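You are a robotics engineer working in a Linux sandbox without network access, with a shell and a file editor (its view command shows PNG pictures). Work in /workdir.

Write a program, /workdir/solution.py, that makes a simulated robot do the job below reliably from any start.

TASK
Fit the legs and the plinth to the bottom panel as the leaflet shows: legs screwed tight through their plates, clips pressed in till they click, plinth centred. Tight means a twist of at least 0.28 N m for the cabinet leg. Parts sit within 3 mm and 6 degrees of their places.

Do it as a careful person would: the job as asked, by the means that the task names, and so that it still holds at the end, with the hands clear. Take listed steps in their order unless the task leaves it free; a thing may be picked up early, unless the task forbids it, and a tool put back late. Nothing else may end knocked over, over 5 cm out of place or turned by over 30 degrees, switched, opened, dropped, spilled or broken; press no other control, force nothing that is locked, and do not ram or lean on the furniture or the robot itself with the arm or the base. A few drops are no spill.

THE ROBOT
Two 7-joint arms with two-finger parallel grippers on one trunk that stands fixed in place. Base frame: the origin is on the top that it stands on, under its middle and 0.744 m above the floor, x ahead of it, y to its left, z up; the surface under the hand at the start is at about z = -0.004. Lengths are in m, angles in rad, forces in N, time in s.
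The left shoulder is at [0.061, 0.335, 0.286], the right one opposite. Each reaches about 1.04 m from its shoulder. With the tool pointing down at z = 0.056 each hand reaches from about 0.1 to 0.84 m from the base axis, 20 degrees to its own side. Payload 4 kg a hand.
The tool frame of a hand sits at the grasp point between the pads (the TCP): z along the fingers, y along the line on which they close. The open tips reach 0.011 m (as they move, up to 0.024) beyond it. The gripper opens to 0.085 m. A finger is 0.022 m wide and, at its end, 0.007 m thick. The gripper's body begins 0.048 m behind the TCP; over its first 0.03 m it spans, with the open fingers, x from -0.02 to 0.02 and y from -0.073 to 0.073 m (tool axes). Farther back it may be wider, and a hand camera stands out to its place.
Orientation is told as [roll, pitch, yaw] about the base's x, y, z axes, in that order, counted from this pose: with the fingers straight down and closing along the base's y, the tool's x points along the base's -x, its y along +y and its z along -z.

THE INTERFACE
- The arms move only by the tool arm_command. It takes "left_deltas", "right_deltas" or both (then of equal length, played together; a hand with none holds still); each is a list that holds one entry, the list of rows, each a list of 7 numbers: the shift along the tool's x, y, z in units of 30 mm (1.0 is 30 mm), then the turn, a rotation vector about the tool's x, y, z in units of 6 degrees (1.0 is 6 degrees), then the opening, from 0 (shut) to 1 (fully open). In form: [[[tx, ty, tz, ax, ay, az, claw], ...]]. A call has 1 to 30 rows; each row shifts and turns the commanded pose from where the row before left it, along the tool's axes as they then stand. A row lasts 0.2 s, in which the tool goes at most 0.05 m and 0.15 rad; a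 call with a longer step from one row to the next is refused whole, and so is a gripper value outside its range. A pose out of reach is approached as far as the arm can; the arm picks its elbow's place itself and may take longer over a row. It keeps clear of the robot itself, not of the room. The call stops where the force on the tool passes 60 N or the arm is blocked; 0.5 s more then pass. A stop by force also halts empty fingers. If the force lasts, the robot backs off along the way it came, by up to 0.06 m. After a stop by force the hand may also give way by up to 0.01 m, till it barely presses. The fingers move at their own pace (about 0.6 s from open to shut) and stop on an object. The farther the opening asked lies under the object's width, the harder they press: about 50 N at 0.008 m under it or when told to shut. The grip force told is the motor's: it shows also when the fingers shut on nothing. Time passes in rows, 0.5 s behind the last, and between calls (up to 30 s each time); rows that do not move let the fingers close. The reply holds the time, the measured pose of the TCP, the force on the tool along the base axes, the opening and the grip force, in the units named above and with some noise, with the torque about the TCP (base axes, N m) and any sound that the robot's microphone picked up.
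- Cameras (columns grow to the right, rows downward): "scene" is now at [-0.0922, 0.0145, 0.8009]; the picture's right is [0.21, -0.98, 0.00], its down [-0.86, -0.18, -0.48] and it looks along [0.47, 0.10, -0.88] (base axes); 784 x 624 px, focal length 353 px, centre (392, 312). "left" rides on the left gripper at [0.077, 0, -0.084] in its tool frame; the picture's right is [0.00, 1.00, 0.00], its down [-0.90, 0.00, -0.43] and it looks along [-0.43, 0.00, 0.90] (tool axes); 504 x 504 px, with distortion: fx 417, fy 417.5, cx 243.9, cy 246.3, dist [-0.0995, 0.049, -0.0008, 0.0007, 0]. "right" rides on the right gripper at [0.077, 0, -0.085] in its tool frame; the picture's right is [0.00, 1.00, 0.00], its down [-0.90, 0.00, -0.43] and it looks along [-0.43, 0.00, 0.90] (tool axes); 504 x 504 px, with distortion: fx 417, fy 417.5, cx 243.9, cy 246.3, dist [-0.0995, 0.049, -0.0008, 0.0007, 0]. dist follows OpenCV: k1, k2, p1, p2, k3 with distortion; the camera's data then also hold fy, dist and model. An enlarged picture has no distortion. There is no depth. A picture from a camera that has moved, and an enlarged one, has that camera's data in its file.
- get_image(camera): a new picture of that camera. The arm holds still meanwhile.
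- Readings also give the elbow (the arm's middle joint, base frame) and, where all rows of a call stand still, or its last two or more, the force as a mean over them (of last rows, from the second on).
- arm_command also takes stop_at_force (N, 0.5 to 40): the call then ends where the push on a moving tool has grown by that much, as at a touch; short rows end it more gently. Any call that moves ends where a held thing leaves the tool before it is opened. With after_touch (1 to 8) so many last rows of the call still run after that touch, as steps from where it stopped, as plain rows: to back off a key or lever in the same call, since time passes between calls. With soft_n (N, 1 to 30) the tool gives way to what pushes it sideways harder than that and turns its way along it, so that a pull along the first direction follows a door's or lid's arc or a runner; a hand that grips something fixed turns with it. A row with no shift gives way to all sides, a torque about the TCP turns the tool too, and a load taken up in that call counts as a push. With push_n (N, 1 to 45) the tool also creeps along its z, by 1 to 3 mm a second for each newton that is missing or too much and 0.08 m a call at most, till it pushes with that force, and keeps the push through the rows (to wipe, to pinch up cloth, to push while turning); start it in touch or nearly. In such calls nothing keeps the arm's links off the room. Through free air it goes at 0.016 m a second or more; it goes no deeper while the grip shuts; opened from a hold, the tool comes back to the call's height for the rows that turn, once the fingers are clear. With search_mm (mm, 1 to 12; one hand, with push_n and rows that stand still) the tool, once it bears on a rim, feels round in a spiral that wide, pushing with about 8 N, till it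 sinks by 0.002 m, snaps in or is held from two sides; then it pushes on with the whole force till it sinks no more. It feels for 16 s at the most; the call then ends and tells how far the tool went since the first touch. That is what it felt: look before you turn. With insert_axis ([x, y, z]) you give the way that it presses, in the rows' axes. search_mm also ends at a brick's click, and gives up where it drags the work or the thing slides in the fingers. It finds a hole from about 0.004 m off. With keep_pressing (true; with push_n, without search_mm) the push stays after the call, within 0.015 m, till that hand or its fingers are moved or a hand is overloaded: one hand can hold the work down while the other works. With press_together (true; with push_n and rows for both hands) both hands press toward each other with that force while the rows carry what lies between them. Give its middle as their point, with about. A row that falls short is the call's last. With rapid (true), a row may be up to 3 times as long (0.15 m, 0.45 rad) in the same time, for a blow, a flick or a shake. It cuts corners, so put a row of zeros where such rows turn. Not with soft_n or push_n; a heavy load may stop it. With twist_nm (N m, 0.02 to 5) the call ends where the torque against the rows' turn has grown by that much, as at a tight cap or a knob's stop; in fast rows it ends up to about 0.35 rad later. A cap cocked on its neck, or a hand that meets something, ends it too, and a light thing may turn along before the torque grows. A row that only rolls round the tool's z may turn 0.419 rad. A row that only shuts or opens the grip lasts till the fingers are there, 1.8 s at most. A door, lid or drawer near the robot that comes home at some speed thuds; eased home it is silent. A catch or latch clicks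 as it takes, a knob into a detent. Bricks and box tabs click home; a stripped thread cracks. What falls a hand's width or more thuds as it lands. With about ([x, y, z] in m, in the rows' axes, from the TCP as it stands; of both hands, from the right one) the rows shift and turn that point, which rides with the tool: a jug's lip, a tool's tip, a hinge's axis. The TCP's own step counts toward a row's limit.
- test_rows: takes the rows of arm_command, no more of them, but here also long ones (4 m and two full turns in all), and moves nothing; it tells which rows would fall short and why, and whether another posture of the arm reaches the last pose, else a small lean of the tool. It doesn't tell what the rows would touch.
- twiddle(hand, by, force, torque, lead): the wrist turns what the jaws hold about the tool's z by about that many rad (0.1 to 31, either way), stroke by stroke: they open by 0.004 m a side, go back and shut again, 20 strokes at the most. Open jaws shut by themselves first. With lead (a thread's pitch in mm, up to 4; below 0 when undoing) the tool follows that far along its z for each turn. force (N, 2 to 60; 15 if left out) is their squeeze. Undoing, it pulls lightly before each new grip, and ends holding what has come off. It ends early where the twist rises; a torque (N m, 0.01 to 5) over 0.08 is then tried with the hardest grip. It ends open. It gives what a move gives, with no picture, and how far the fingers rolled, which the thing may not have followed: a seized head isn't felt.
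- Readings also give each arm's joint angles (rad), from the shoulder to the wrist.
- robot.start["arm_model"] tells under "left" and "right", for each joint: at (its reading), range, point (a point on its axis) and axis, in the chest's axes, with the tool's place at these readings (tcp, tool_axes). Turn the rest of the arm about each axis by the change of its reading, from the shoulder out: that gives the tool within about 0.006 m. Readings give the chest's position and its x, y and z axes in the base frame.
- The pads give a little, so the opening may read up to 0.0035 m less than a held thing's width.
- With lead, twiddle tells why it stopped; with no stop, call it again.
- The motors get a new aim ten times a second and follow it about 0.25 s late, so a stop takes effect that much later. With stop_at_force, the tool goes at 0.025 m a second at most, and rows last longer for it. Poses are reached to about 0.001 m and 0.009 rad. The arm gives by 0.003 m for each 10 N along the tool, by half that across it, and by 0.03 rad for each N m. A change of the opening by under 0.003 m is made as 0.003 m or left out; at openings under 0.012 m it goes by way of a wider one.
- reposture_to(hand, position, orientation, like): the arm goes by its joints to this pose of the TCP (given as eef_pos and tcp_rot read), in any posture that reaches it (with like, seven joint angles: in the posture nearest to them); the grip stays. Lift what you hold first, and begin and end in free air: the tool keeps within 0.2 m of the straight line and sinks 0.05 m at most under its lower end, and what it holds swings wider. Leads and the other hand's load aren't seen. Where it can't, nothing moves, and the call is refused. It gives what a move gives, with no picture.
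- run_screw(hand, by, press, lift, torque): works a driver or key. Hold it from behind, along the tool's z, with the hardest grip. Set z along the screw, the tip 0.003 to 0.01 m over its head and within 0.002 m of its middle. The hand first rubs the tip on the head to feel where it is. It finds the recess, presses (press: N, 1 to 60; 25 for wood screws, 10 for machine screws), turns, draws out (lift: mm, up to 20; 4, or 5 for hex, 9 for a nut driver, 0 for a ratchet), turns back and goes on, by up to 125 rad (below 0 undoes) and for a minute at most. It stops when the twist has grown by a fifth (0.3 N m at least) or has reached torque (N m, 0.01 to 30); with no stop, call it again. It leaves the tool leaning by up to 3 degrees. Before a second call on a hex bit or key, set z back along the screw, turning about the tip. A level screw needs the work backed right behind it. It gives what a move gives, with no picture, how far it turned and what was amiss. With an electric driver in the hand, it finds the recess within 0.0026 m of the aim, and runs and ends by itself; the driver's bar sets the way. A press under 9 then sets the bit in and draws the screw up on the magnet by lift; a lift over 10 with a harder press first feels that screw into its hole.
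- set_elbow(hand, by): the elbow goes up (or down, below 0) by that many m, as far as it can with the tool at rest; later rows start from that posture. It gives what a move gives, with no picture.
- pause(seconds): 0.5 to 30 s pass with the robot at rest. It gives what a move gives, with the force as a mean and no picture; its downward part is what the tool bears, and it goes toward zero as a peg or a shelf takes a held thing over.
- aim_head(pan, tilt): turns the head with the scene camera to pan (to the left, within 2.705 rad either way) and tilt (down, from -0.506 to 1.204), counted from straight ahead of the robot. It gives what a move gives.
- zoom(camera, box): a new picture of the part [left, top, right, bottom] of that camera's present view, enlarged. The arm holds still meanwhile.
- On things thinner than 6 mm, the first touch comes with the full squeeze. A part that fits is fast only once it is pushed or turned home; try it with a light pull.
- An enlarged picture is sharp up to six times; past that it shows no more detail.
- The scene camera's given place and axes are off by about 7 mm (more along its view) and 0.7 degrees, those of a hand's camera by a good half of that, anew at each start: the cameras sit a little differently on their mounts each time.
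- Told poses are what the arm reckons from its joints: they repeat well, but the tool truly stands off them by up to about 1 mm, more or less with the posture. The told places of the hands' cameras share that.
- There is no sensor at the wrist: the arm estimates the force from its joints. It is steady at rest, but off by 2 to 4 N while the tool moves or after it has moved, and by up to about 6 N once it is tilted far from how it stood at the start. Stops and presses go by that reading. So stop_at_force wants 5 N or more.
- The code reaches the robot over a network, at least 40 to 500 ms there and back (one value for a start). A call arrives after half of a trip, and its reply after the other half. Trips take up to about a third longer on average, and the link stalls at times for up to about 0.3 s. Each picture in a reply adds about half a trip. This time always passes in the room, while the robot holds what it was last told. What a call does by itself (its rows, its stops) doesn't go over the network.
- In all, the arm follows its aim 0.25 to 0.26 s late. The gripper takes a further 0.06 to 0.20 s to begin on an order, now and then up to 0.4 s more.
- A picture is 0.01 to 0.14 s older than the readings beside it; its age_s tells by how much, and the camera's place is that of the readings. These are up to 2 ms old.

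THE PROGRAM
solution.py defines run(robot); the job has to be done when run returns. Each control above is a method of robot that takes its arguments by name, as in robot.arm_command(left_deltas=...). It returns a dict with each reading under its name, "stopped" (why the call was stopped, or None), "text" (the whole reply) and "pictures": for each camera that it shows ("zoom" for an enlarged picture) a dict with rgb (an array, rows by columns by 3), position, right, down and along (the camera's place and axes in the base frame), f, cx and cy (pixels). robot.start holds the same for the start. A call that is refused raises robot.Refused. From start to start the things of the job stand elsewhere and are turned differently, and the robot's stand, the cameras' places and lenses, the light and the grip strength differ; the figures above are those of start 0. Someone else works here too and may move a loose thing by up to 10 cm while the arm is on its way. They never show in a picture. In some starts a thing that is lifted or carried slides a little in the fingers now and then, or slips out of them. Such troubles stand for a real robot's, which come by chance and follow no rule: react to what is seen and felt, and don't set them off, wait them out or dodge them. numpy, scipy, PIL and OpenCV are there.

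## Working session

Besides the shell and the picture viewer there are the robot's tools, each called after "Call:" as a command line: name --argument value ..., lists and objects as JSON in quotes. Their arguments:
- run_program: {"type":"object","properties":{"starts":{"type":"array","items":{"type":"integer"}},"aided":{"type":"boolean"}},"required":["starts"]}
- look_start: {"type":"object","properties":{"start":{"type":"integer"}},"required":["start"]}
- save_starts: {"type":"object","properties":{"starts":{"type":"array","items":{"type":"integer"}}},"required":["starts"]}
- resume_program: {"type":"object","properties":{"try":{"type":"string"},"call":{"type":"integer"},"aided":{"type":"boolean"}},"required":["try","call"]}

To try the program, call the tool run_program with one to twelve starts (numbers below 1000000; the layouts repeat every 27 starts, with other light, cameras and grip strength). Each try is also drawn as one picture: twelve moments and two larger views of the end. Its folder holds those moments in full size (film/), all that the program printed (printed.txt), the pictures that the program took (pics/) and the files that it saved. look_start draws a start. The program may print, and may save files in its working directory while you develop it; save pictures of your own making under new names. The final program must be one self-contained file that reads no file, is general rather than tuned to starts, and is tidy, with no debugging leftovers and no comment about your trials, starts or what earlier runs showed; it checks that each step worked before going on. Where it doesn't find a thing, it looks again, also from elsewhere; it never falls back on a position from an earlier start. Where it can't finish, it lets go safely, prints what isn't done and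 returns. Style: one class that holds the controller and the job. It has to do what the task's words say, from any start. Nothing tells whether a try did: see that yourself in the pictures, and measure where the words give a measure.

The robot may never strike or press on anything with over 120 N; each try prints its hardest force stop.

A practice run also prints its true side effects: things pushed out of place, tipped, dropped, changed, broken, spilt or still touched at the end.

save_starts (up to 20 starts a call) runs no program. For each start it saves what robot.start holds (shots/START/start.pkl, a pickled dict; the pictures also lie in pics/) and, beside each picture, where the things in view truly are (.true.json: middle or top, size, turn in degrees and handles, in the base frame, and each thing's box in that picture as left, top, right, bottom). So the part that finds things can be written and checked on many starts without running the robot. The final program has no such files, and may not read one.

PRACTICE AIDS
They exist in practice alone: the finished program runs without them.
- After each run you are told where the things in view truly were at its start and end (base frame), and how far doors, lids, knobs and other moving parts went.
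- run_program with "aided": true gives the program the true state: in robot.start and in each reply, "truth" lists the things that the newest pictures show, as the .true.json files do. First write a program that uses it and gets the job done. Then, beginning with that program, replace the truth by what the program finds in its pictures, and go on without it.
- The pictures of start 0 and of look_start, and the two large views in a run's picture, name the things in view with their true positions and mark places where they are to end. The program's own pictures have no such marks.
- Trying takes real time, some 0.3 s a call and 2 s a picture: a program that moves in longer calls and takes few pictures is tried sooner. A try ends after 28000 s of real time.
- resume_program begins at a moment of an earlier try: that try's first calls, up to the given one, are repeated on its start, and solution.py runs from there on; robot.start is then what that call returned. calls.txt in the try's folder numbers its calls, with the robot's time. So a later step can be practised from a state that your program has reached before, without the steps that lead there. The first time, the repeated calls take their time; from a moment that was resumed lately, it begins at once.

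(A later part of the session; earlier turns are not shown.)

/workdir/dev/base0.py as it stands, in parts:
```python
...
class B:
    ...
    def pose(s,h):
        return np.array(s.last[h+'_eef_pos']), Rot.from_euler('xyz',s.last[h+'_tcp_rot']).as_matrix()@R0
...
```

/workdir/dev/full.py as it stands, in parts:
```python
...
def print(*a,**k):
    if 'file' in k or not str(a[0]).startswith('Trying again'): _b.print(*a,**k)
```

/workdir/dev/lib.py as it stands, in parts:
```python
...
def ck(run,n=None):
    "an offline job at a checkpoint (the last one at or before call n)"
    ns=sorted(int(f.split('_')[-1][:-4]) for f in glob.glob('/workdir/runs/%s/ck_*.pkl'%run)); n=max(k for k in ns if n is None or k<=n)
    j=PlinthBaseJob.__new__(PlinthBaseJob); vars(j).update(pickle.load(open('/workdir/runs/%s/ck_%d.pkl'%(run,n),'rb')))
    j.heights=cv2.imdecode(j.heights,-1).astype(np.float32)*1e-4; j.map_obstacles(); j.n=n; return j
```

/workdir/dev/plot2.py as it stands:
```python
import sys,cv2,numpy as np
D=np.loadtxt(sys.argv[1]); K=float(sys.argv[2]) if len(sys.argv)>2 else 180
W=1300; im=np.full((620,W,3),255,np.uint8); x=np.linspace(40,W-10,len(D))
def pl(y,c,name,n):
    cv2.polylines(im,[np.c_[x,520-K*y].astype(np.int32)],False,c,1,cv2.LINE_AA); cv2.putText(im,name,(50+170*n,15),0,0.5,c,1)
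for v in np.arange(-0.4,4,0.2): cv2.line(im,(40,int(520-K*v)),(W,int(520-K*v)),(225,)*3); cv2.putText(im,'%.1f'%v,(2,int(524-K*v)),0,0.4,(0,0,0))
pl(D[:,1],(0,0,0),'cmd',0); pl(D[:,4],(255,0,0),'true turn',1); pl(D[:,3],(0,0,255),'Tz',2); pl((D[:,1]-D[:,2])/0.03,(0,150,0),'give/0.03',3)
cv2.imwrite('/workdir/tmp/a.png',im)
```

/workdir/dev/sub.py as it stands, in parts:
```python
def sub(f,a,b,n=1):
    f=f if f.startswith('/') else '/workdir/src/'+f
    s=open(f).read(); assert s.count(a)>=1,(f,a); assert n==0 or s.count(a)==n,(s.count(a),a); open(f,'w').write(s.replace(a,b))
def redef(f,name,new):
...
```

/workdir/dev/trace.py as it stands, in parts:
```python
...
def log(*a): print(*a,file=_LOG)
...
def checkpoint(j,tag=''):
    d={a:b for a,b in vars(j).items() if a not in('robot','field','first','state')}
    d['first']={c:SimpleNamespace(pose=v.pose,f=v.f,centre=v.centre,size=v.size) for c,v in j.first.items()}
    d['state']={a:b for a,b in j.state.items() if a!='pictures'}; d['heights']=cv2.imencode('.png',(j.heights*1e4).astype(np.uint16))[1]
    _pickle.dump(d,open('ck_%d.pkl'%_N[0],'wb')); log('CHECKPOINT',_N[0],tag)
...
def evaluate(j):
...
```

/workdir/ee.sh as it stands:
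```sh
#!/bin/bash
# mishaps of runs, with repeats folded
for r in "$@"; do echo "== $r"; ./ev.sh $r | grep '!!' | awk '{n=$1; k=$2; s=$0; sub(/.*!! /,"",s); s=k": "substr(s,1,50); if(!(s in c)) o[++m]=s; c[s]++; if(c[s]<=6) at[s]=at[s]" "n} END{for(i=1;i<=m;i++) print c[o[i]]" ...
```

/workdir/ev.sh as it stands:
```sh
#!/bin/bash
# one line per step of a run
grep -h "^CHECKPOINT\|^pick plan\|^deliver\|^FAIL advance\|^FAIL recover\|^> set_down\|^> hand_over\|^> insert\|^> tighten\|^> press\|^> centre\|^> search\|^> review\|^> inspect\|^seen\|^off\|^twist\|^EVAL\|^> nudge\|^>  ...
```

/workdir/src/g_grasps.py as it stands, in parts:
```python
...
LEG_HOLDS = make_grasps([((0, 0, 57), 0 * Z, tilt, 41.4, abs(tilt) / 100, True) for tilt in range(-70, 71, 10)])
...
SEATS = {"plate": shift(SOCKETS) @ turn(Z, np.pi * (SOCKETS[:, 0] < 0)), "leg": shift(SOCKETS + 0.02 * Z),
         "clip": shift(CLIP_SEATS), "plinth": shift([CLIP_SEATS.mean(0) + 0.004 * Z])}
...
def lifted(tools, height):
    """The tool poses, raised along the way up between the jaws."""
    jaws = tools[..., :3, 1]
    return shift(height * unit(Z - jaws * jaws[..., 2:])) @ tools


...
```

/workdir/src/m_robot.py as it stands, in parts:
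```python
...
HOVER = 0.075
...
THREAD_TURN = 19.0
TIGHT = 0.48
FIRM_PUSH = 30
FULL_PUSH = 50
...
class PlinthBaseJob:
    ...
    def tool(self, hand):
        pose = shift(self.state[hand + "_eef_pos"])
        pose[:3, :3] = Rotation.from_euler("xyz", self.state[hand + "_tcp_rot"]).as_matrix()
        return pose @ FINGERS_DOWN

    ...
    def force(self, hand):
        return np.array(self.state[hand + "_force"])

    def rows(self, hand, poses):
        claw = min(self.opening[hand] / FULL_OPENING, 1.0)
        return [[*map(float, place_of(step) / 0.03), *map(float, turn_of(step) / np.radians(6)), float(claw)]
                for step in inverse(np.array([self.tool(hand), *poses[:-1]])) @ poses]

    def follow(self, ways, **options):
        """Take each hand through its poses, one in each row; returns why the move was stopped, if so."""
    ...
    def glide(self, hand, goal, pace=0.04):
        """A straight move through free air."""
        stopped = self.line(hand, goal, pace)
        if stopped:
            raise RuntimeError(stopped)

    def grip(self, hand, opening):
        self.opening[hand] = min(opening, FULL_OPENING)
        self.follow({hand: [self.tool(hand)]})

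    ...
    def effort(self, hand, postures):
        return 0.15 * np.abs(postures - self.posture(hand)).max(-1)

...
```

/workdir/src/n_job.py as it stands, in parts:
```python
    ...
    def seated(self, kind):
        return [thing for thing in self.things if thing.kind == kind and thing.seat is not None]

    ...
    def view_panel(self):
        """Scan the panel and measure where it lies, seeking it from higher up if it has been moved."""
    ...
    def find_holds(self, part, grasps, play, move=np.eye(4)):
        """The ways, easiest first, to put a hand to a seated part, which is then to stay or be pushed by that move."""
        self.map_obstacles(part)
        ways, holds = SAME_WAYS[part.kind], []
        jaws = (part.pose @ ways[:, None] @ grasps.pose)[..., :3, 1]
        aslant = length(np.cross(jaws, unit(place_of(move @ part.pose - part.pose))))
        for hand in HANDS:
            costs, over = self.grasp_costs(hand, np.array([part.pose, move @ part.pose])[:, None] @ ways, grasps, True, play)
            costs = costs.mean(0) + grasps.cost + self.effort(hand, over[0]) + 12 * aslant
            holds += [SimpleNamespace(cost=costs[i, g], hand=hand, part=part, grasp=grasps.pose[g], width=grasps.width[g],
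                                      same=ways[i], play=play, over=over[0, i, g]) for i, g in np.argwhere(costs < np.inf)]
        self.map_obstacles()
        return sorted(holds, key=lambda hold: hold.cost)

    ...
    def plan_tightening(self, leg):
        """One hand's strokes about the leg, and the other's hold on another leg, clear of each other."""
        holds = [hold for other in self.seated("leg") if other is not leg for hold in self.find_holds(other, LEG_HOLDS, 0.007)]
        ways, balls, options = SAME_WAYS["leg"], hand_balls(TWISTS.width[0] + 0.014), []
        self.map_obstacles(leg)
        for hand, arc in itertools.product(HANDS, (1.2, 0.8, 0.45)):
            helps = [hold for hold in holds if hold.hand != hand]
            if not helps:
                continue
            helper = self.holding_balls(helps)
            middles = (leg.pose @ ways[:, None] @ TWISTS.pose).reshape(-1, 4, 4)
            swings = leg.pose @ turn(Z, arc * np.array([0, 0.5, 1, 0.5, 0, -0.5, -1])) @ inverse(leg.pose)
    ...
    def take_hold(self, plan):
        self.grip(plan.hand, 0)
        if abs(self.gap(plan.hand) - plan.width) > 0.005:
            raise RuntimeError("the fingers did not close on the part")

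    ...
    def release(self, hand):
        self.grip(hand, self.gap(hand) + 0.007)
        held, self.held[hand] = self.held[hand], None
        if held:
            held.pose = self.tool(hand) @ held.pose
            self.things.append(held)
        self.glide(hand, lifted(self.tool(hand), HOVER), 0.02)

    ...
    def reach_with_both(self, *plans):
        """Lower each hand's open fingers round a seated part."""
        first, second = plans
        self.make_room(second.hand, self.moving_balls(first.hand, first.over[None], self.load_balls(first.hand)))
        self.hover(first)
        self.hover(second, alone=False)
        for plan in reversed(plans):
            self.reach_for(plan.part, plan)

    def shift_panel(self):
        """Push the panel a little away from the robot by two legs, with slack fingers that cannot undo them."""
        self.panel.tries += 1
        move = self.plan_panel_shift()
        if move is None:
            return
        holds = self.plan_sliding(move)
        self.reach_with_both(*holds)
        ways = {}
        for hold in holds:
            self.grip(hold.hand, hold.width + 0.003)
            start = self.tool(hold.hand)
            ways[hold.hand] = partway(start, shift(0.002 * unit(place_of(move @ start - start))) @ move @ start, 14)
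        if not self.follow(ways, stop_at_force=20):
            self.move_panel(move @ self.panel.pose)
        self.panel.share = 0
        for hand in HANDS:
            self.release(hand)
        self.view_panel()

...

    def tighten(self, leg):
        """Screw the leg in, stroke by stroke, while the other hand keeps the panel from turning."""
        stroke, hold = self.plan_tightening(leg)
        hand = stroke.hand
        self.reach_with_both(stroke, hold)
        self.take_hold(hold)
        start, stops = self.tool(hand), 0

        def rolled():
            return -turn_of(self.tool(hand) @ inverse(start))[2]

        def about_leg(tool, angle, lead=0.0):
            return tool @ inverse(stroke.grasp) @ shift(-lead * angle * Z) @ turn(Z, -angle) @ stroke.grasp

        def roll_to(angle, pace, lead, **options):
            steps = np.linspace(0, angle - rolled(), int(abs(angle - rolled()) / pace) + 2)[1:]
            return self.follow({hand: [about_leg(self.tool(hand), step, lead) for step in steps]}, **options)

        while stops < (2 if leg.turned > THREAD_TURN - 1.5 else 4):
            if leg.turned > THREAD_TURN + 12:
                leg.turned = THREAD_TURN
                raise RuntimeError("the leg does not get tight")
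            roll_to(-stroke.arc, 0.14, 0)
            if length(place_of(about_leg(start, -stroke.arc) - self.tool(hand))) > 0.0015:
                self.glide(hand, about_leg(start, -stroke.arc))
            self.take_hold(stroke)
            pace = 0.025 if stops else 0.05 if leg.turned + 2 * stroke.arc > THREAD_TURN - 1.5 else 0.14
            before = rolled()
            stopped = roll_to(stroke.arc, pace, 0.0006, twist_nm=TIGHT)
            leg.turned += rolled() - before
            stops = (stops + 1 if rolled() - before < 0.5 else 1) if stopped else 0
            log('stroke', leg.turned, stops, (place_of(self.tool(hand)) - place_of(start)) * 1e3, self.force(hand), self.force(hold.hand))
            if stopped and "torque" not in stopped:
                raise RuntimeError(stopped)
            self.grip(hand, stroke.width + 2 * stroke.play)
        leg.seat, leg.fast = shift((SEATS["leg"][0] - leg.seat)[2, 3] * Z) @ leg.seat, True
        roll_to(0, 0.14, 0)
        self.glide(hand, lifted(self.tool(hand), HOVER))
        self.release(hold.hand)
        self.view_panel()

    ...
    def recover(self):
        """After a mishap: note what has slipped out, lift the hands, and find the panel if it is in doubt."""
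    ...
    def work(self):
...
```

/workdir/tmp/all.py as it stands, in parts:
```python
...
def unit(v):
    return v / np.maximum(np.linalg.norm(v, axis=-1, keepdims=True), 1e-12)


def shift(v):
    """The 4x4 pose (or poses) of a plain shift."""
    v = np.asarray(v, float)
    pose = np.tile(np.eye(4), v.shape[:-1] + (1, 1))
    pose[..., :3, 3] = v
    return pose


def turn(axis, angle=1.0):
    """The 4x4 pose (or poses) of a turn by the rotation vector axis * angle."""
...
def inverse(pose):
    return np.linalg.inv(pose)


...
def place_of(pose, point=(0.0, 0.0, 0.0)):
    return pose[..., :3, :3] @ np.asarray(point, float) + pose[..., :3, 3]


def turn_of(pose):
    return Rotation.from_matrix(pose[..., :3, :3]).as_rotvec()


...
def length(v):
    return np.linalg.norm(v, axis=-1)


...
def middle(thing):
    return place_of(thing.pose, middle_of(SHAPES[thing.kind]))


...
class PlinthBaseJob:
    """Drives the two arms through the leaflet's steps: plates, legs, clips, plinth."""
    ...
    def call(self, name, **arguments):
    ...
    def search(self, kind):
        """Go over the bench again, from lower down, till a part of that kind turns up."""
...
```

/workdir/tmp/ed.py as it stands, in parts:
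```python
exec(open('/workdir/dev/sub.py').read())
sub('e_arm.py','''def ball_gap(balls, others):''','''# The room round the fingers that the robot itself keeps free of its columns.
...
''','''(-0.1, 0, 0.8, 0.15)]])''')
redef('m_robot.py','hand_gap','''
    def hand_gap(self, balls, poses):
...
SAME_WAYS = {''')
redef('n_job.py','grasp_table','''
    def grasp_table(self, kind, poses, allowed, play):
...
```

Call:
resume_program --try "033_start70" --call 738 --aided true

```text
start 70: the program ran to its end; ended at 1842 s after 386 calls; force stops 0; side effects: none; picture: runs/037_start70/film.png
truly, at the start (base frame, m): bottom panel middle [0.293, -0.108, 0.007], turned -107.0 degrees; leg plate middle [0.513, 0.185, 0.013], turned -92.0 degrees; leg plate middle [0.247, 0.144, 0.013], turned -116.0 degrees; leg plate middle [0.388, 0.357, 0.013], turned -168.0 degrees; leg plate middle [0.377, 0.138, 0.019], turned -101.0 degrees; plinth board middle [0.445, -0.228, 0.043], turned -111.0 degrees; cabinet leg middle [0.303, -0.615, 0.016], turned -148.0 degrees; cabinet leg middle [0.03, -0.484, 0.016], turned 87.0 degrees; cabinet leg middle [0.354, -0.447, 0.016], turned 176.0 degrees; cabinet leg middle [0.275, -0.299, 0.019], turned -66.0 degrees; plinth clip middle [0.186, 0.212, 0.008], turned -6.0 degrees; plinth clip middle [0.256, 0.299, 0.008], turned 33.0 degrees; leaflet middle [0.554, -0.442, 0.131], turned -101.0 degrees; leg holder middle [0.239, -0.4, 0.074], turned 73.0 degrees; plate holder middle [0.383, 0.171, 0.006], turned -101.0 degrees; plinth rest middle [0.445, -0.228, 0.012], turned -111.0 degrees
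truly, at the end (base frame, m): bottom panel middle [0.286, -0.11, 0.007], turned -118.0 degrees; leg plate middle [0.185, -0.195, 0.021], turned -118.0 degrees; leg plate middle [0.387, -0.026, 0.021], turned 63.0 degrees; leg plate middle [0.274, -0.241, 0.021], turned -118.0 degrees; leg plate middle [0.298, 0.022, 0.021], turned 62.0 degrees; plinth board middle [0.393, -0.255, 0.004], turned -121.0 degrees; cabinet leg middle [0.293, 0.012, 0.051], turned -119.0 degrees; cabinet leg middle [0.382, -0.034, 0.051], turned -167.0 degrees; cabinet leg middle [0.278, -0.232, 0.051], turned 65.0 degrees; cabinet leg middle [0.189, -0.186, 0.051], turned 134.0 degrees; plinth clip middle [0.185, -0.113, 0.023], turned 62.0 degrees; plinth clip middle [0.231, -0.025, 0.023], turned -118.0 degrees; plinth rest middle [0.466, -0.244, 0.012], turned -121.0 degrees; leg holder middle [0.239, -0.4, 0.074], turned 73.0 degrees; plate holder middle [0.383, 0.171, 0.006], turned -101.0 degrees
0 0.02 thud
clock: 1497.0
left_eef_pos: [0.3746, -0.0281, 0.1026]
left_tcp_rot: [0.007, 0.005, -3.038]
left_force: [-2.1, 1.0, 0.2]
left_mean force: [1.38, -2.36, 0.54]
left_wrist_torque: [-1.82, -0.5, -0.12]
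left_opening: 0.0413
left_grasp_force: 79.2
left_joint angles: [1.021, 0.628, 0.265, 1.712, -0.213, 0.82, -0.763]
left_elbow: [0.1952, 0.121, 0.6251]
right_eef_pos: [0.2896, -0.2387, 0.1056]
right_tcp_rot: [0.0, -0.525, 2.2
```

```bash
cd /workdir && python3 dev/plot2.py runs/037_start70/curve.txt; head -1 runs/037_start70/curve.txt
```

```text
0 0.020 0.0140 0.42 0.000 78.8 0.0413
```

View /workdir/tmp/a.png

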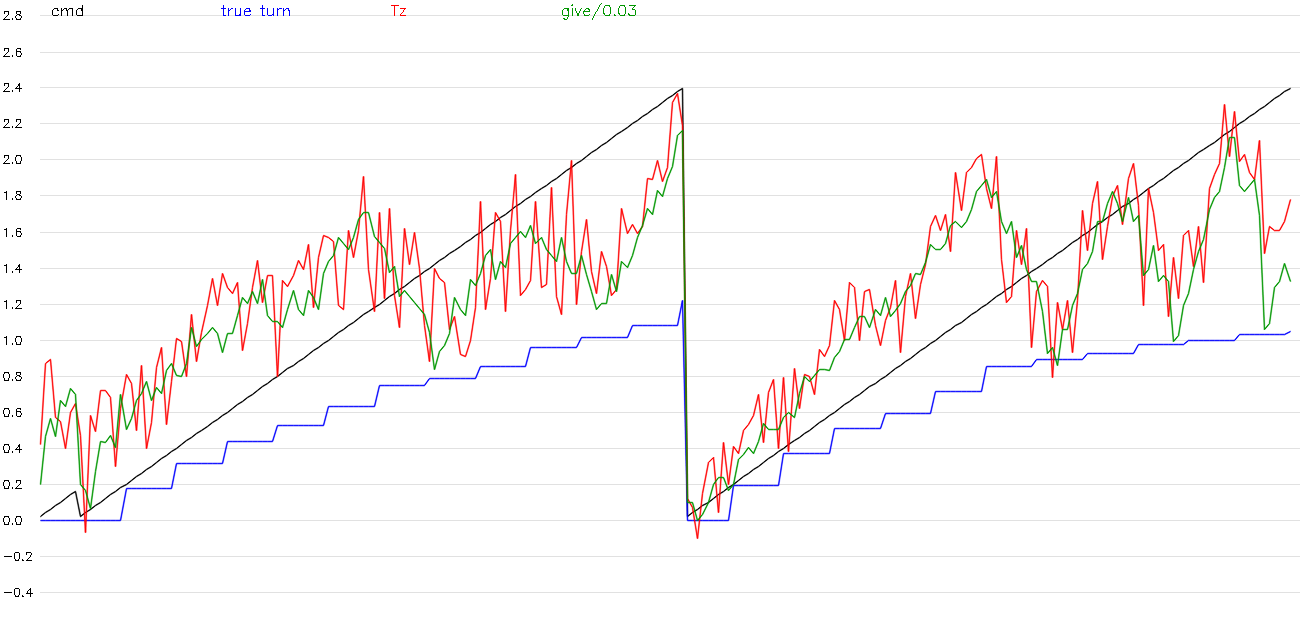

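```bash
cd /workdir
cat > /tmp/e.py <<'EOF'
exec(open('dev/sub.py').read())
sub('n_job.py','''            costs = costs.mean(0) + grasps.cost + self.effort(hand, over[0]) + 12 * aslant
''','''            costs = costs.mean(0) + grasps.cost + self.effort(hand, over[0]) + np.where(aslant < 0.8, 12 * aslant ** 2, np.inf)
''')
sub('n_job.py','''        holds = [hold for other in self.seated("leg") if other is not leg for hold in self.find_holds(other, LEG_HOLDS, 0.007)]
''','''        drag = leg.pose @ turn(Z, -0.005) @ inverse(leg.pose)
        holds = [hold for other in self.seated("leg") if other is not leg
                 for hold in self.find_holds(other, LEG_HOLDS, 0.007, drag)]
''')
sub('n_job.py','''        """Lower each hand's open fingers round a seated part."""''','''        """Lower each hand's open fingers round a seated part."""''')
sub('n_job.py','''self.grip(hold.hand, hold.width + 0.003)''','''self.grip(hold.hand, hold.width + SLACK)''')
redef('n_job.py','tighten','''
    def tighten(self, leg):
        """Screw the leg in, stroke by stroke. Slack fingers round another leg keep the panel from turning."""
        stroke, hold = self.plan_tightening(leg)
        hand = stroke.hand
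        self.reach_with_both(stroke, hold)
        self.grip(hold.hand, hold.width + SLACK)
        start, wanted = self.tool(hand), TIGHT

        def rolled():
            return -turn_of(self.tool(hand) @ inverse(start))[2]

        def about_leg(tool, angle, lead=0.0):
            return tool @ inverse(stroke.grasp) @ shift(-lead * angle * Z) @ turn(Z, -angle) @ stroke.grasp

        def roll_by(angle, pace, lead, **options):
            steps = np.linspace(0, angle, int(abs(angle) / pace) + 2)[1:]
            stopped = self.follow({hand: [about_leg(self.tool(hand), step, lead) for step in steps]}, **options)
            if stopped and "torque" not in stopped:
                raise RuntimeError(stopped)

        while not leg.fast:
            if leg.turned > THREAD_TURN + 12:
                leg.turned = THREAD_TURN
                raise RuntimeError("the leg does not get tight")
            roll_by(-stroke.arc - rolled(), 0.14, 0)
            if length(place_of(about_leg(start, -stroke.arc) - self.tool(hand))) > 0.0015:
                self.glide(hand, about_leg(start, -stroke.arc))
            before, bias, twists = rolled(), self.twist(hand), [0] * 6
            self.take_hold(stroke)
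            roll_by(2 * stroke.arc, 0.05 if leg.turned + 2 * stroke.arc > THREAD_TURN - 1.5 else 0.14, 0.0006, twist_nm=SNUG)
            # Single readings of the twist scatter widely, so the last of the turn goes in small steps, by their mean.
            while rolled() < stroke.arc - 0.03 and not leg.fast:
                roll_by(0.025, 0.14, 0.0006)
                twists = [*twists[1:], self.twist(hand) - bias]
                leg.fast = np.mean(twists) > wanted
                # A weak grip slips before the full twist, so less is asked the longer the leg resists.
                wanted = max(wanted - 0.005 * (np.mean(twists) > 0.3), SNUG)
            leg.turned += rolled() - before
            log('stroke', leg.turned, '%.2f %.2f' % (np.mean(twists), wanted), np.round(twists, 2), bias, (place_of(self.tool(hand)) - place_of(start)) * 1e3, self.force(hand), self.force(hold.hand))
            self.grip(hand, stroke.width + 2 * stroke.play)
        leg.seat = shift((SEATS["leg"][0] - leg.seat)[2, 3] * Z) @ leg.seat
        roll_by(-rolled(), 0.14, 0)
        self.glide(hand, lifted(self.tool(hand), HOVER))
        self.release(hold.hand)
        self.view_panel()
''')
sub('m_robot.py','''TIGHT = 0.48
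''','''SLACK = 0.003
SNUG = 0.48
TIGHT = 0.8
''')
sub('m_robot.py','''    def rows(self''','''    def twist(self, hand):
        return self.state[hand + "_wrist_torque"][2]

    def rows(self''')
EOF
python3 /tmp/e.py; grep -n "SLACK\b" src/*.py | cut -c1-80; cat > dev/t63.py <<'EOF'
# tightening plans on all layouts
exec(open('dev/lib.py').read()); log=lambda *a:None
seen={}
for r in sorted(glob.glob('runs/0[23]*_start*')):
    try: L=[l.split() for l in open(r+'/trace.txt') if l.startswith('CHECKPOINT')]
    except OSError: continue
    n=[int(l[1]) for l in L if len(l)>2 and l[2]=='clip']
    if n and int(L[0][1])==0: seen[int(r.split('start')[1])%27]=(r[5:],n[0])
for k in sorted(seen)[int(sys.argv[1])::2]:
    j=ck(*seen[k]); j.mishaps=0; j.random=np.random.default_rng(0); out=[]
    for leg in j.seated('leg'):
        try:
            s,h=j.plan_tightening(leg); d=middle(h.part)-middle(leg); T=h.part.pose@h.same@h.grasp
            out.append('%s%.1f d%.2f a%.0f c%.1f'%(s.hand[0],s.arc,length(d),np.degrees(np.arcsin(abs(T[:3,1]@unit(d)))),h.cost))
        except RuntimeError as e: out.append('NONE')
    print(k,' | '.join(out),flush=True)
EOF
export OMP_NUM_THREADS=1; python3 dev/t63.py 0 > tmp/o1 & python3 dev/t63.py 1 > tmp/o2; wait; sort -n tmp/o1 tmp/o2
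```

```text
src/m_robot.py:10:SLACK = 0.003
src/n_job.py:660:            self.grip(hold.hand, hold.width + SLACK)
src/n_job.py:677:        self.grip(hold.hand, hold.width + SLACK)
0 l1.2 d0.22 a0 c0.4 | l1.2 d0.25 a6 c0.4 | r1.2 d0.22 a0 c0.4 | r1.2 d0.22 a0 c0.3
1 l1.2 d0.22 a0 c0.4 | r1.2 d0.22 a0 c0.2 | r1.2 d0.22 a0 c0.2 | l1.2 d0.25 a6 c0.3
2 l1.2 d0.25 a6 c1.0 | r1.2 d0.10 a0 c0.8 | r1.2 d0.22 a0 c0.2 | r0.8 d0.22 a0 c0.4
3 l1.2 d0.22 a0 c0.2 | r1.2 d0.22 a0 c0.1 | l1.2 d0.22 a0 c0.2 | r1.2 d0.22 a0 c0.1
4 l1.2 d0.25 a6 c0.3 | r1.2 d0.22 a0 c0.1 | l1.2 d0.22 a0 c0.4 | r1.2 d0.25 a6 c0.3
5 r1.2 d0.22 a0 c0.4 | l0.8 d0.25 a6 c0.4 | r0.8 d0.22 a0 c0.7 | l1.2 d0.22 a0 c0.5
6 l1.2 d0.22 a0 c0.4 | r1.2 d0.22 a0 c0.2 | r1.2 d0.22 a0 c0.3 | l1.2 d0.25 a6 c0.2
7 r1.2 d0.22 a0 c0.2 | l1.2 d0.22 a0 c0.4 | l1.2 d0.25 a6 c0.4 | r1.2 d0.25 a6 c0.2
8 l1.2 d0.22 a0 c0.1 | r1.2 d0.22 a0 c0.3 | l1.2 d0.25 a6 c0.2 | r1.2 d0.25 a6 c0.3
9 l1.2 d0.22 a0 c0.1 | r1.2 d0.22 a0 c0.1 | l1.2 d0.25 a6 c0.2 | r1.2 d0.22 a0 c0.2
10 r1.2 d0.22 a0 c0.3 | r1.2 d0.25 a6 c0.3 | l1.2 d0.22 a0 c0.1 | l1.2 d0.22 a0 c0.1
11 r1.2 d0.25 a6 c0.3 | r1.2 d0.22 a0 c0.2 | l1.2 d0.25 a6 c0.3 | l1.2 d0.22 a0 c0.4
12 l1.2 d0.22 a0 c0.2 | r1.2 d0.22 a0 c0.3 | r1.2 d0.25 a6 c0.5 | l1.2 d0.25 a6 c0.3
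13 l1.2 d0.25 a6 c0.4 | r1.2 d0.22 a0 c0.3 | l1.2 d0.25 a6 c0.3 | r1.2 d0.25 a6 c0.3
14 l1.2 d0.25 a6 c0.3 | l1.2 d0.10 a0 c0.6 | l0.8 d0.22 a0 c0.5 | r1.2 d0.25 a6 c0.3
15 r1.2 d0.22 a0 c0.6 | r1.2 d0.25 a6 c0.5 | l1.2 d0.22 a0 c0.1 | l1.2 d0.22 a0 c0.2
16 l1.2 d0.22 a0 c0.9 | r1.2 d0.22 a0 c0.2 | r1.2 d0.22 a0 c0.1 | l1.2 d0.25 a6 c0.9
17 l1.2 d0.25 a6 c0.3 | r1.2 d0.25 a9 c0.7 | r1.2 d0.22 a0 c0.2 | l1.2 d0.25 a6 c0.2
18 l1.2 d0.25 a6 c0.3 | l1.2 d0.22 a0 c0.3 | r1.2 d0.22 a0 c0.1 | r1.2 d0.22 a0 c0.2
19 r1.2 d0.22 a0 c0.1 | l1.2 d0.25 a6 c0.3 | l1.2 d0.22 a0 c0.4 | r1.2 d0.25 a6 c0.2
20 l0.5 d0.22 a45 c7.0 | l1.2 d0.22 a45 c8.8 | l1.2 d0.25 a21 c4.4 | l1.2 d0.10 a0 c0.5
21 r0.5 d0.25 a6 c0.3 | r0.5 d0.22 a0 c0.1 | l1.2 d0.22 a0 c0.4 | l1.2 d0.25 a6 c0.7
22 l1.2 d0.22 a0 c0.3 | r1.2 d0.22 a0 c0.2 | l1.2 d0.22 a0 c0.3 | r1.2 d0.22 a0 c0.1
23 l1.2 d0.25 a6 c0.4 | r1.2 d0.25 a6 c0.2 | l1.2 d0.22 a0 c0.6 | r1.2 d0.22 a0 c0.4
24 r1.2 d0.25 a6 c0.4 | r1.2 d0.22 a0 c0.2 | l0.8 d0.25 a6 c0.4 | l1.2 d0.22 a0 c0.3
25 l1.2 d0.22 a0 c0.2 | r1.2 d0.22 a0 c0.1 | r1.2 d0.22 a0 c0.1 | l1.2 d0.22 a0 c0.1
26 r1.2 d0.22 a0 c0.5 | r1.2 d0.25 a6 c0.4 | l1.2 d0.22 a0 c0.1 | l0.8 d0.22 a0 c0.2
```

```bash
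cd /workdir && python3 - <<'EOF'
exec(open('dev/sub.py').read())
sub('n_job.py','aslant < 0.8,','aslant < 0.88,')
EOF
cat > dev/probe.py <<'EOF'
def run(robot):
    j=PlinthBaseJob(robot); j.work(); checkpoint(j,'end'); evaluate(j); out=[]
    for leg in j.seated('leg'):
        try:
            stroke,hold=j.plan_tightening(leg); h=stroke.hand
            j.reach_with_both(stroke,hold); j.grip(hold.hand,hold.width+SLACK); b=j.twist(h)
            def yaw():
                T=j.call('zoom',camera=h,box=[0,0,504,504])['truth']
                return [min((t for t in T if t['name']==n),key=lambda t:length(np.array(t['centre'])-middle(leg)),default={'yaw':np.nan})['yaw'] for n in('cabinet leg','bottom panel')]
            y0=yaw(); j.take_hold(stroke); tw=[]
            for i in range(16):
                j.follow({h:[j.tool(h)@inverse(stroke.grasp)@turn(Z,-0.02 if i<4 else -0.004)@stroke.grasp]}); tw.append(j.twist(h)-b)
            j.grip(h,stroke.width+0.014); y=yaw()
            out.append('%.2f after %.0f deg'%(np.mean(tw[4:]),((y0[0]-y0[1])-(y[0]-y[1])+90)%180-90))
            j.glide(h,lifted(j.tool(h),HOVER)); j.release(hold.hand); j.view_panel()
        except RuntimeError as e: out.append(str(e)); j.recover()
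    print('PROBE',out)
def print(*a,**k):
    if 'file' in k or not str(a[0]).startswith('Trying again'): _b.print(*a,**k)
EOF
./build.sh dev/trace.py dev/probe.py; cp -r src tmp/src_038
```

```text
(no output)
```

Call:
run_program --starts '[74,56,68,75,86,30]' --aided true

```text
start 74: the program ran to its end; ended at 1957 s after 1088 calls; force stops 0; side effects: none; picture: runs/038_start74/film.png
truly, at the start (base frame, m): bottom panel middle [0.237, 0.57, -0.002], turned 39.0 degrees; leg plate middle [0.271, 1.059, 0.004], turned 18.0 degrees; leg plate middle [0.177, 0.805, 0.004], turned -12.0 degrees; leg plate middle [0.368, 0.845, 0.01], turned -93.0 degrees; plinth board middle [0.503, 0.617, 0.034], turned -91.0 degrees; cabinet leg middle [0.408, 0.088, 0.007], turned -48.0 degrees; cabinet leg middle [0.483, 0.367, 0.007], turned -13.0 degrees; cabinet leg middle [0.457, 0.271, 0.007], turned 110.0 degrees; cabinet leg middle [0.183, 0.246, 0.007], turned -82.0 degrees; plinth clip middle [0.125, 0.943, 0.0], turned 123.0 degrees; plinth clip middle [0.37, 1.015, 0.0], turned 137.0 degrees; plinth rest middle [0.503, 0.617, 0.003], turned -91.0 degrees; bush plate middle [0.3, -0.043, -0.004], turned -93.0 degrees; jig fence middle [0.382, -0.103, -0.003], turned -93.0 degrees; leaflet middle [0.619, 0.294, 0.123], turned -93.0 degrees; side stop middle [0.228, -0.169, -0.002], turned -93.0 degrees
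truly, at the end (base frame, m): bottom panel middle [0.244, 0.575, -0.002], turned 8.0 degrees; leg plate middle [0.131, 0.508, 0.012], turned -172.0 degrees; leg plate middle [0.117, 0.608, 0.012], turned -172.0 degrees; leg plate middle [0.357, 0.641, 0.012], turned 8.0 degrees; leg plate middle [0.371, 0.542, 0.012], turned 8.0 degrees; plinth board middle [0.257, 0.488, 0.048], turned 8.0 degrees; cabinet leg middle [0.126, 0.609, 0.042], turned -61.0 degrees; cabinet leg middle [0.348, 0.64, 0.042], turned -46.0 degrees; cabinet leg middle [0.14, 0.51, 0.042], turned -77.0 degrees; cabinet leg middle [0.362, 0.541, 0.042], turned 37.0 degrees; plinth clip middle [0.306, 0.495, 0.015], turned -172.0 degrees; plinth clip middle [0.207, 0.481, 0.015], turned -172.0 degrees; plinth rest middle [0.503, 0.617, 0.003], turned -91.0 degrees; leg holder middle [0.32, 0.281, 0.01], turned -93.0 degrees; plate holder middle [0.37, 0.879, -0.003], turned -93.0 degrees
All parts are fitted.
EVAL  plate xy1.4 z0 leg xy1.4 z0 clip xy1.8 z1 plinth xy1.9 z0
PROBE ['no way to hold the panel and turn the leg', '0.30 after 2 deg', '0.21 after 1 deg', '0.30 after 1 deg']

start 56: the program ran to its end; ended at 1663 s after 987 calls; force stops 0; side effects: none; picture: runs/038_start56/film.png
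truly, at the start (base frame, m): bottom panel middle [0.259, -0.166, 0.008], turned 71.0 degrees; leg plate middle [0.21, 0.286, 0.014], turned 20.0 degrees; leg plate middle [0.396, 0.139, 0.02], turned -81.0 degrees; leg plate middle [0.139, 0.06, 0.014], turned 176.0 degrees; leg plate middle [0.565, -0.025, 0.014], turned -1.0 degrees; plinth board middle [0.49, -0.116, 0.044], turned -75.0 degrees; cabinet leg middle [0.534, -0.348, 0.016], turned -72.0 degrees; cabinet leg middle [0.292, -0.551, 0.016], turned 140.0 degrees; cabinet leg middle [0.497, -0.52, 0.016], turned -31.0 degrees; plinth clip middle [0.508, 0.267, 0.009], turned -69.0 degrees; plinth clip middle [0.502, 0.104, 0.009], turned -32.0 degrees; plinth rest middle [0.49, -0.116, 0.013], turned -75.0 degrees; bush plate middle [0.448, -0.754, 0.006], turned -81.0 degrees; leg holder middle [0.396, -0.433, 0.02], turned -81.0 degrees; jig fence middle [0.54, -0.795, 0.007], turned -81.0 degrees; leaflet middle [0.686, -0.357, 0.132], turned -81.0 degrees
truly, at the end (base frame, m): bottom panel middle [0.254, -0.157, 0.008], turned 64.0 degrees; leg plate middle [0.246, -0.288, 0.021], turned -116.0 degrees; leg plate middle [0.352, -0.069, 0.021], turned 65.0 degrees; leg plate middle [0.156, -0.245, 0.021], turned -116.0 degrees; leg plate middle [0.262, -0.025, 0.021], turned 63.0 degrees; plinth board middle [0.334, -0.195, 0.058], turned -116.0 degrees; cabinet leg middle [0.258, -0.034, 0.051], turned -105.0 degrees; cabinet leg middle [0.251, -0.279, 0.051], turned 22.0 degrees; cabinet leg middle [0.348, -0.077, 0.051], turned 70.0 degrees; cabinet leg middle [0.161, -0.236, 0.051], turned -23.0 degrees; plinth clip middle [0.312, -0.24, 0.024], turned -115.0 degrees; plinth clip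 middle [0.355, -0.15, 0.024], turned -116.0 degrees; plate holder middle [0.317, 0.159, 0.007], turned -78.0 degrees; plinth rest middle [0.49, -0.116, 0.013], turned -75.0 degrees; leg holder middle [0.396, -0.433, 0.02], turned -81.0 degrees
All parts are fitted.
EVAL  plate xy0.9 z1 leg xy1.0 z1 clip xy0.8 z0 plinth xy1.2 z0
PROBE ['0.27 after 3 deg', '0.19 after 4 deg', 'no way to hold the panel and turn the leg', '0.54 after 2 deg']

start 68: the program ran to its end; ended at 2108 s after 1042 calls; force stops 0; side effects: none; picture: runs/038_start68/film.png
truly, at the start (base frame, m): bottom panel middle [0.35, 0.353, 0.0], turned -47.0 degrees; leg plate middle [0.739, 0.624, 0.006], turned 25.0 degrees; leg plate middle [0.584, 0.695, 0.006], turned 43.0 degrees; leg plate middle [0.68, 0.508, 0.012], turned -135.0 degrees; leg plate middle [0.639, 0.124, 0.006], turned 170.0 degrees; plinth board middle [0.551, 0.19, 0.036], turned -135.0 degrees; cabinet leg middle [0.375, 0.097, 0.009], turned -20.0 degrees; cabinet leg middle [0.152, 0.188, 0.009], turned 44.0 degrees; cabinet leg middle [0.211, 0.283, 0.009], turned 9.0 degrees; cabinet leg middle [0.348, 0.034, 0.009], turned 8.0 degrees; plinth clip middle [0.827, 0.514, 0.002], turned 11.0 degrees; plinth clip middle [0.593, 0.318, 0.002], turned -45.0 degrees; leaflet middle [0.437, -0.126, 0.125], turned -136.0 degrees; plate holder middle [0.641, 0.469, -0.001], turned -135.0 degrees; leg holder middle [0.204, 0.057, 0.012], turned -135.0 degrees; plinth rest middle [0.551, 0.19, 0.005], turned -135.0 degrees
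truly, at the end (base frame, m): bottom panel middle [0.369, 0.363, 0.0], turned -62.0 degrees; leg plate middle [0.381, 0.232, 0.014], turned -63.0 degrees; leg plate middle [0.356, 0.494, 0.014], turned 117.0 degrees; leg plate middle [0.47, 0.279, 0.014], turned -62.0 degrees; leg plate middle [0.268, 0.448, 0.014], turned 118.0 degrees; plinth board middle [0.289, 0.325, 0.051], turned -62.0 degrees; cabinet leg middle [0.272, 0.439, 0.044], turned -76.0 degrees; cabinet leg middle [0.465, 0.287, 0.044], turned -150.0 degrees; cabinet leg middle [0.377, 0.241, 0.044], turned 138.0 degrees; cabinet leg middle [0.361, 0.486, 0.044], turned 4.0 degrees; plinth clip middle [0.268, 0.367, 0.017], turned -62.0 degrees; plinth clip middle [0.314, 0.278, 0.017], turned 118.0 degrees; plinth rest middle [0.551, 0.19, 0.005], turned -135.0 degrees; plate holder middle [0.641, 0.469, -0.001], turned -135.0 degrees; leaflet middle [0.437, -0.126, 0.125], turned -136.0 degrees
All parts are fitted.
EVAL  plate xy0.7 z0 leg xy0.9 z0 clip xy0.5 z1 plinth xy0.5 z1
PROBE ['no way to hold the panel and turn the leg', '0.40 after 1 deg', '0.29 after 4 deg', 'no way to hold the panel and turn the leg']

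start 75: the program ran to its end; ended at 1962 s after 1014 calls; force stops 0; side effects: none; picture: runs/038_start75/film.png
truly, at the start (base frame, m): bottom panel middle [0.36, 0.556, 0.004], turned -96.0 degrees; leg plate middle [0.233, 0.887, 0.01], turned 2.0 degrees; leg plate middle [0.591, 0.55, 0.01], turned -70.0 degrees; leg plate middle [0.148, 0.742, 0.01], turned -111.0 degrees; leg plate middle [0.312, 0.983, 0.01], turned 8.0 degrees; plinth board middle [0.514, 0.58, 0.04], turned -96.0 degrees; cabinet leg middle [0.219, 0.268, 0.012], turned 118.0 degrees; cabinet leg middle [0.465, 0.234, 0.012], turned 0.0 degrees; cabinet leg middle [0.49, 0.351, 0.012], turned 63.0 degrees; cabinet leg middle [0.171, 0.141, 0.012], turned 166.0 degrees; plinth clip middle [0.424, 1.044, 0.005], turned -129.0 degrees; plinth rest middle [0.514, 0.58, 0.009], turned -96.0 degrees; bush plate middle [0.294, -0.065, 0.002], turned -96.0 degrees; leg holder middle [0.328, 0.258, 0.071], turned -96.0 degrees; jig fence middle [0.373, -0.129, 0.003], turned -96.0 degrees; leaflet middle [0.629, 0.256, 0.128], turned -96.0 degrees
truly, at the end (base frame, m): bottom panel middle [0.354, 0.556, 0.004], turned -104.0 degrees; leg plate middle [0.432, 0.662, 0.017], turned 76.0 degrees; leg plate middle [0.373, 0.426, 0.017], turned -104.0 degrees; leg plate middle [0.276, 0.45, 0.017], turned -104.0 degrees; leg plate middle [0.335, 0.686, 0.017], turned 76.0 degrees; plinth board middle [0.269, 0.577, 0.054], turned -104.0 degrees; cabinet leg middle [0.279, 0.46, 0.047], turned -108.0 degrees; cabinet leg middle [0.333, 0.677, 0.047], turned 51.0 degrees; cabinet leg middle [0.43, 0.653, 0.047], turned 95.0 degrees; cabinet leg middle [0.376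, 0.436, 0.047], turned -115.0 degrees; plinth clip middle [0.257, 0.529, 0.02], turned 76.0 degrees; plinth clip middle [0.281, 0.626, 0.02], turned 76.0 degrees; plinth rest middle [0.513, 0.58, 0.009], turned -96.0 degrees; leg holder middle [0.328, 0.258, 0.071], turned -96.0 degrees; plate holder middle [0.407, 0.853, 0.003], turned -96.0 degrees
All parts are fitted.
EVAL  plate xy1.4 z1 leg xy0.9 z1 clip xy0.7 z0 plinth xy0.8 z0
PROBE ['0.47 after 4 deg', '0.27 after 4 deg', 'no way to hold the panel and turn the leg', 'no way to hold the panel and turn the leg']

start 86: the program ran to its end; ended at 2348 s after 1207 calls; force stops 0; side effects: none; picture: runs/038_start86/film.png
truly, at the start (base frame, m): bottom panel middle [0.228, 0.318, -0.001], turned -105.0 degrees; leg plate middle [0.596, 0.681, 0.005], turned -42.0 degrees; leg plate middle [0.551, 0.252, 0.005], turned -116.0 degrees; leg plate middle [0.574, 0.37, 0.005], turned 27.0 degrees; leg plate middle [0.618, 0.517, 0.005], turned -54.0 degrees; plinth board middle [0.398, 0.239, 0.035], turned -101.0 degrees; cabinet leg middle [0.306, -0.185, 0.007], turned -16.0 degrees; cabinet leg middle [0.037, 0.109, 0.007], turned 161.0 degrees; cabinet leg middle [0.394, 0.013, 0.007], turned -94.0 degrees; cabinet leg middle [0.168, -0.152, 0.007], turned -164.0 degrees; plinth clip middle [0.456, 0.7, 0.0], turned 58.0 degrees; plinth clip middle [0.283, 0.615, 0.0], turned 106.0 degrees; leaflet middle [0.549, -0.035, 0.123], turned -104.0 degrees; leg holder middle [0.246, -0.01, 0.011], turned -104.0 degrees; plate holder middle [0.407, 0.568, -0.002], turned -104.0 degrees; plinth rest middle [0.398, 0.239, 0.004], turned -101.0 degrees
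truly, at the end (base frame, m): bottom panel middle [0.272, 0.319, -0.001], turned -102.0 degrees; leg plate middle [0.198, 0.21, 0.012], turned -101.0 degrees; leg plate middle [0.346, 0.427, 0.012], turned 78.0 degrees; leg plate middle [0.296, 0.19, 0.012], turned -102.0 degrees; leg plate middle [0.248, 0.449, 0.012], turned 77.0 degrees; plinth board middle [0.186, 0.336, 0.049], turned -102.0 degrees; cabinet leg middle [0.344, 0.418, 0.042], turned -78.0 degrees; cabinet leg middle [0.298, 0.199, 0.042], turned 156.0 degrees; cabinet leg middle [0.2, 0.22, 0.042], turned -132.0 degrees; cabinet leg middle [0.246, 0.439, 0.042], turned -28.0 degrees; plinth clip middle [0.196, 0.386, 0.016], turned 78.0 degrees; plinth clip middle [0.176, 0.288, 0.015], turned 78.0 degrees; plinth rest middle [0.398, 0.239, 0.004], turned -101.0 degrees; plate holder middle [0.407, 0.568, -0.002], turned -104.0 degrees; leg holder middle [0.246, -0.01, 0.011], turned -104.0 degrees; leaflet middle [0.549, -0.035, 0.123], turned -104.0 degrees
All parts are fitted.
EVAL  plate xy1.3 z1 leg xy1.4 z1 clip xy0.7 z1 plinth xy0.8 z0
PROBE ['-0.06 after 2 deg', '0.38 after 4 deg', '0.15 after 2 deg', 'no way to hold the panel and turn the leg']

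start 30: the program ran to its end; ended at 2034 s after 1166 calls; force stops 0; side effects: none; picture: runs/038_start30/film.png
truly, at the start (base frame, m): bottom panel middle [0.32, 0.004, 0.002], turned -88.0 degrees; leg plate middle [0.563, 0.269, 0.008], turned 96.0 degrees; leg plate middle [0.549, 0.052, 0.008], turned -51.0 degrees; leg plate middle [0.472, 0.466, 0.008], turned 80.0 degrees; plinth board middle [0.455, 0.051, 0.038], turned -87.0 degrees; cabinet leg middle [0.166, -0.291, 0.011], turned 168.0 degrees; cabinet leg middle [0.319, -0.461, 0.011], turned 54.0 degrees; cabinet leg middle [0.417, -0.254, 0.011], turned -123.0 degrees; cabinet leg middle [0.477, -0.39, 0.011], turned 5.0 degrees; plinth clip middle [0.164, 0.219, 0.003], turned -121.0 degrees; plinth clip middle [0.066, 0.067, 0.003], turned 100.0 degrees; leaflet middle [0.612, -0.258, 0.126], turned -88.0 degrees; plinth rest middle [0.455, 0.051, 0.007], turned -87.0 degrees; leg holder middle [0.317, -0.286, 0.014], turned -98.0 degrees; plate holder middle [0.309, 0.302, 0.001], turned -88.0 degrees
truly, at the end (base frame, m): bottom panel middle [0.319, 0.007, 0.002], turned -93.0 degrees; leg plate middle [0.375, 0.126, 0.016], turned 88.0 degrees; leg plate middle [0.362, -0.118, 0.016], turned -94.0 degrees; leg plate middle [0.275, 0.13, 0.016], turned 87.0 degrees; leg plate middle [0.263, -0.113, 0.016], turned -94.0 degrees; plinth board middle [0.231, 0.011, 0.052], turned -93.0 degrees; cabinet leg middle [0.263, -0.103, 0.046], turned 161.0 degrees; cabinet leg middle [0.363, -0.108, 0.046], turned 146.0 degrees; cabinet leg middle [0.374, 0.116, 0.046], turned 138.0 degrees; cabinet leg middle [0.274, 0.121, 0.046], turned -138.0 degrees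; plinth clip middle [0.228, -0.039, 0.018], turned 87.0 degrees; plinth clip middle [0.233, 0.061, 0.018], turned 86.0 degrees; plinth rest middle [0.455, 0.051, 0.007], turned -87.0 degrees; plate holder middle [0.309, 0.302, 0.001], turned -88.0 degrees; leg holder middle [0.317, -0.286, 0.014], turned -98.0 degrees
All parts are fitted.
EVAL  plate xy1.8 z0 leg xy1.2 z0 clip xy0.8 z0 plinth xy0.1 z0
PROBE ['0.28 after 5 deg', 'no way to hold the panel and turn the leg', '0.23 after 2 deg', '0.45 after 2 deg']
```

```bash
cd /workdir && cat > dev/tw.py <<'EOF'
import re,glob,sys,numpy as np
for f in sorted(sum([glob.glob('/workdir/runs/%s/trace.txt'%a) for a in sys.argv[1:]],[])):
    out=[]
    for blk in open(f).read().split('> tighten')[1:]:
        L=blk.split('CHECKPOINT')[0].split('\n')
        S=[l.split() for l in L if l.startswith('stroke')]
        P=[float(re.search(r'r=\(([^)]*)\)',l).group(1).split()[2]) for l in L if l.startswith('panel')]
        out.append('%.1f %s/%s pan%s'%(float(S[-1][1]),S[-1][2],S[-1][3],P) if S else '-')
    print(f.split('/')[3],' | '.join(out))
EOF
python3 dev/tw.py '038*'; ./ee.sh 038_start{74,56,68,75,86,30}; grep "^panel\|^CHECKPOINT\|^shift" runs/038_start74/trace.txt | awk '/^CHECK/{t=$2" "$3} /^panel/{r=$7; sub(/\)/,"",r); if(r>0.7||r<-0.7||$8<0.4) printf "%s:%s(%s) ", t, r, $8} /^shift/{print}'; echo; awk '/^> tighten/{n++} n==1' runs/038_start86/trace.txt | awk '/^CHECKPOINT/{exit} 1' | grep -o "T \[[^]]*\]\|^stroke [0-9.]\{4\}\|STOP" | sed 's/.*, //; s/\]//' | tail -75 | paste -sd' '
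```

```text
038_start30 19.1 0.76/0.71 pan[-0.6] | 19.1 0.78/0.77 pan[-0.9] | 19.4 0.77/0.73 pan[-0.6] | 19.4 0.93/0.73 pan[-1.1]
038_start56 19.0 0.83/0.78 pan[-0.6] | 19.2 0.76/0.76 pan[-2.2, 0.0] | 19.2 0.84/0.77 pan[-0.8] | 19.3 0.90/0.77 pan[-0.3]
038_start68 19.5 0.86/0.77 pan[-1.4] | 19.6 0.76/0.74 pan[-0.2, 0.0] | 19.4 0.78/0.77 pan[-1.9] | 19.2 0.82/0.78 pan[-0.9]
038_start74 19.1 0.83/0.77 pan[-1.9] | 19.6 0.77/0.76 pan[-1.1, -0.0] | 19.4 0.84/0.76 pan[-2.4] | 19.6 0.81/0.76 pan[-1.6, -0.0]
038_start75 19.4 0.78/0.76 pan[-2.5] | 19.3 0.85/0.77 pan[-1.0] | 19.4 0.83/0.74 pan[-1.6] | 19.3 0.81/0.77 pan[-2.2]
038_start86 19.4 0.79/0.76 pan[-2.9] | 19.2 0.79/0.76 pan[-0.3] | 19.4 0.79/0.74 pan[-1.2] | 19.3 0.87/0.74 pan[-1.0]
== 038_start74
== 038_start56
1x plate: the plate has been moved @ 68
1x plate: the plate is not where it was @ 171
== 038_start68
1x plate: stopped (left hand): the held thing left the tool; @ 130
== 038_start75
1x plate: the plate has been moved @ 88
1x plate: the plate is not where it was @ 156
1x clip: the fingers did not close on the part @ 813
== 038_start86
1x plate: stopped (left hand): the held thing left the tool; @ 160
2x plate: the fingers did not close on the part @ 163 179
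2x clip: the clip is out of reach @ 960 988
1x clip: the clip did not click @ 960
== 038_start30
1x plate: stopped in row 4 (right hand): the held thing left @ 95
1x leg: stopped in row 5 (right hand): the held thing left @ 332
0 plate:-0.0(0.79) 111 plate:-0.0(0.75) 138 plate:-0.1(0.90) 315 leg:-0.2(0.84) 342 leg:-0.2(0.99) 355 leg:-0.2(0.89) 493 leg:-1.1(0.07) 493 leg:-0.0(0.86) 677 leg:-1.6(0.08) 677 leg:-0.0(0.87) 842 clip:-0.1(0.75) 936 end:-2.7(0.20) 
stroke 4.80 -0.02 -0.3 -0.27 -0.11 -0.05 stroke 7.20 -0.05 -0.17 -0.21 -0.2 0.04 stroke 9.61 0.05 -0.07 -0.01 -0.06 0.01 stroke 12.0 -0.01 -0.03 -0.06 -0.07 -0.13 stroke 14.4 -0.1 0.03 0.01 -0.04 stroke 16.8 -0.02 -0.14 -0.16 -0.12 -0.1 0.1 STOP 0.57 0.09 -0.06 -0.14 0.08 0.03 0.27 0.29 0.64 0.26 0.66 0.71 stroke 19.1 -0.08 -0.14 -0.21 -0.22 STOP 0.07 0.27 0.4 0.45 0.51 0.63 0.71 0.71 0.89 stroke 19.4 -0.16 -0.11 0.0 -0.21 -0.35 -0.21 -0.29 -0.3 -0.25 -0.19
```

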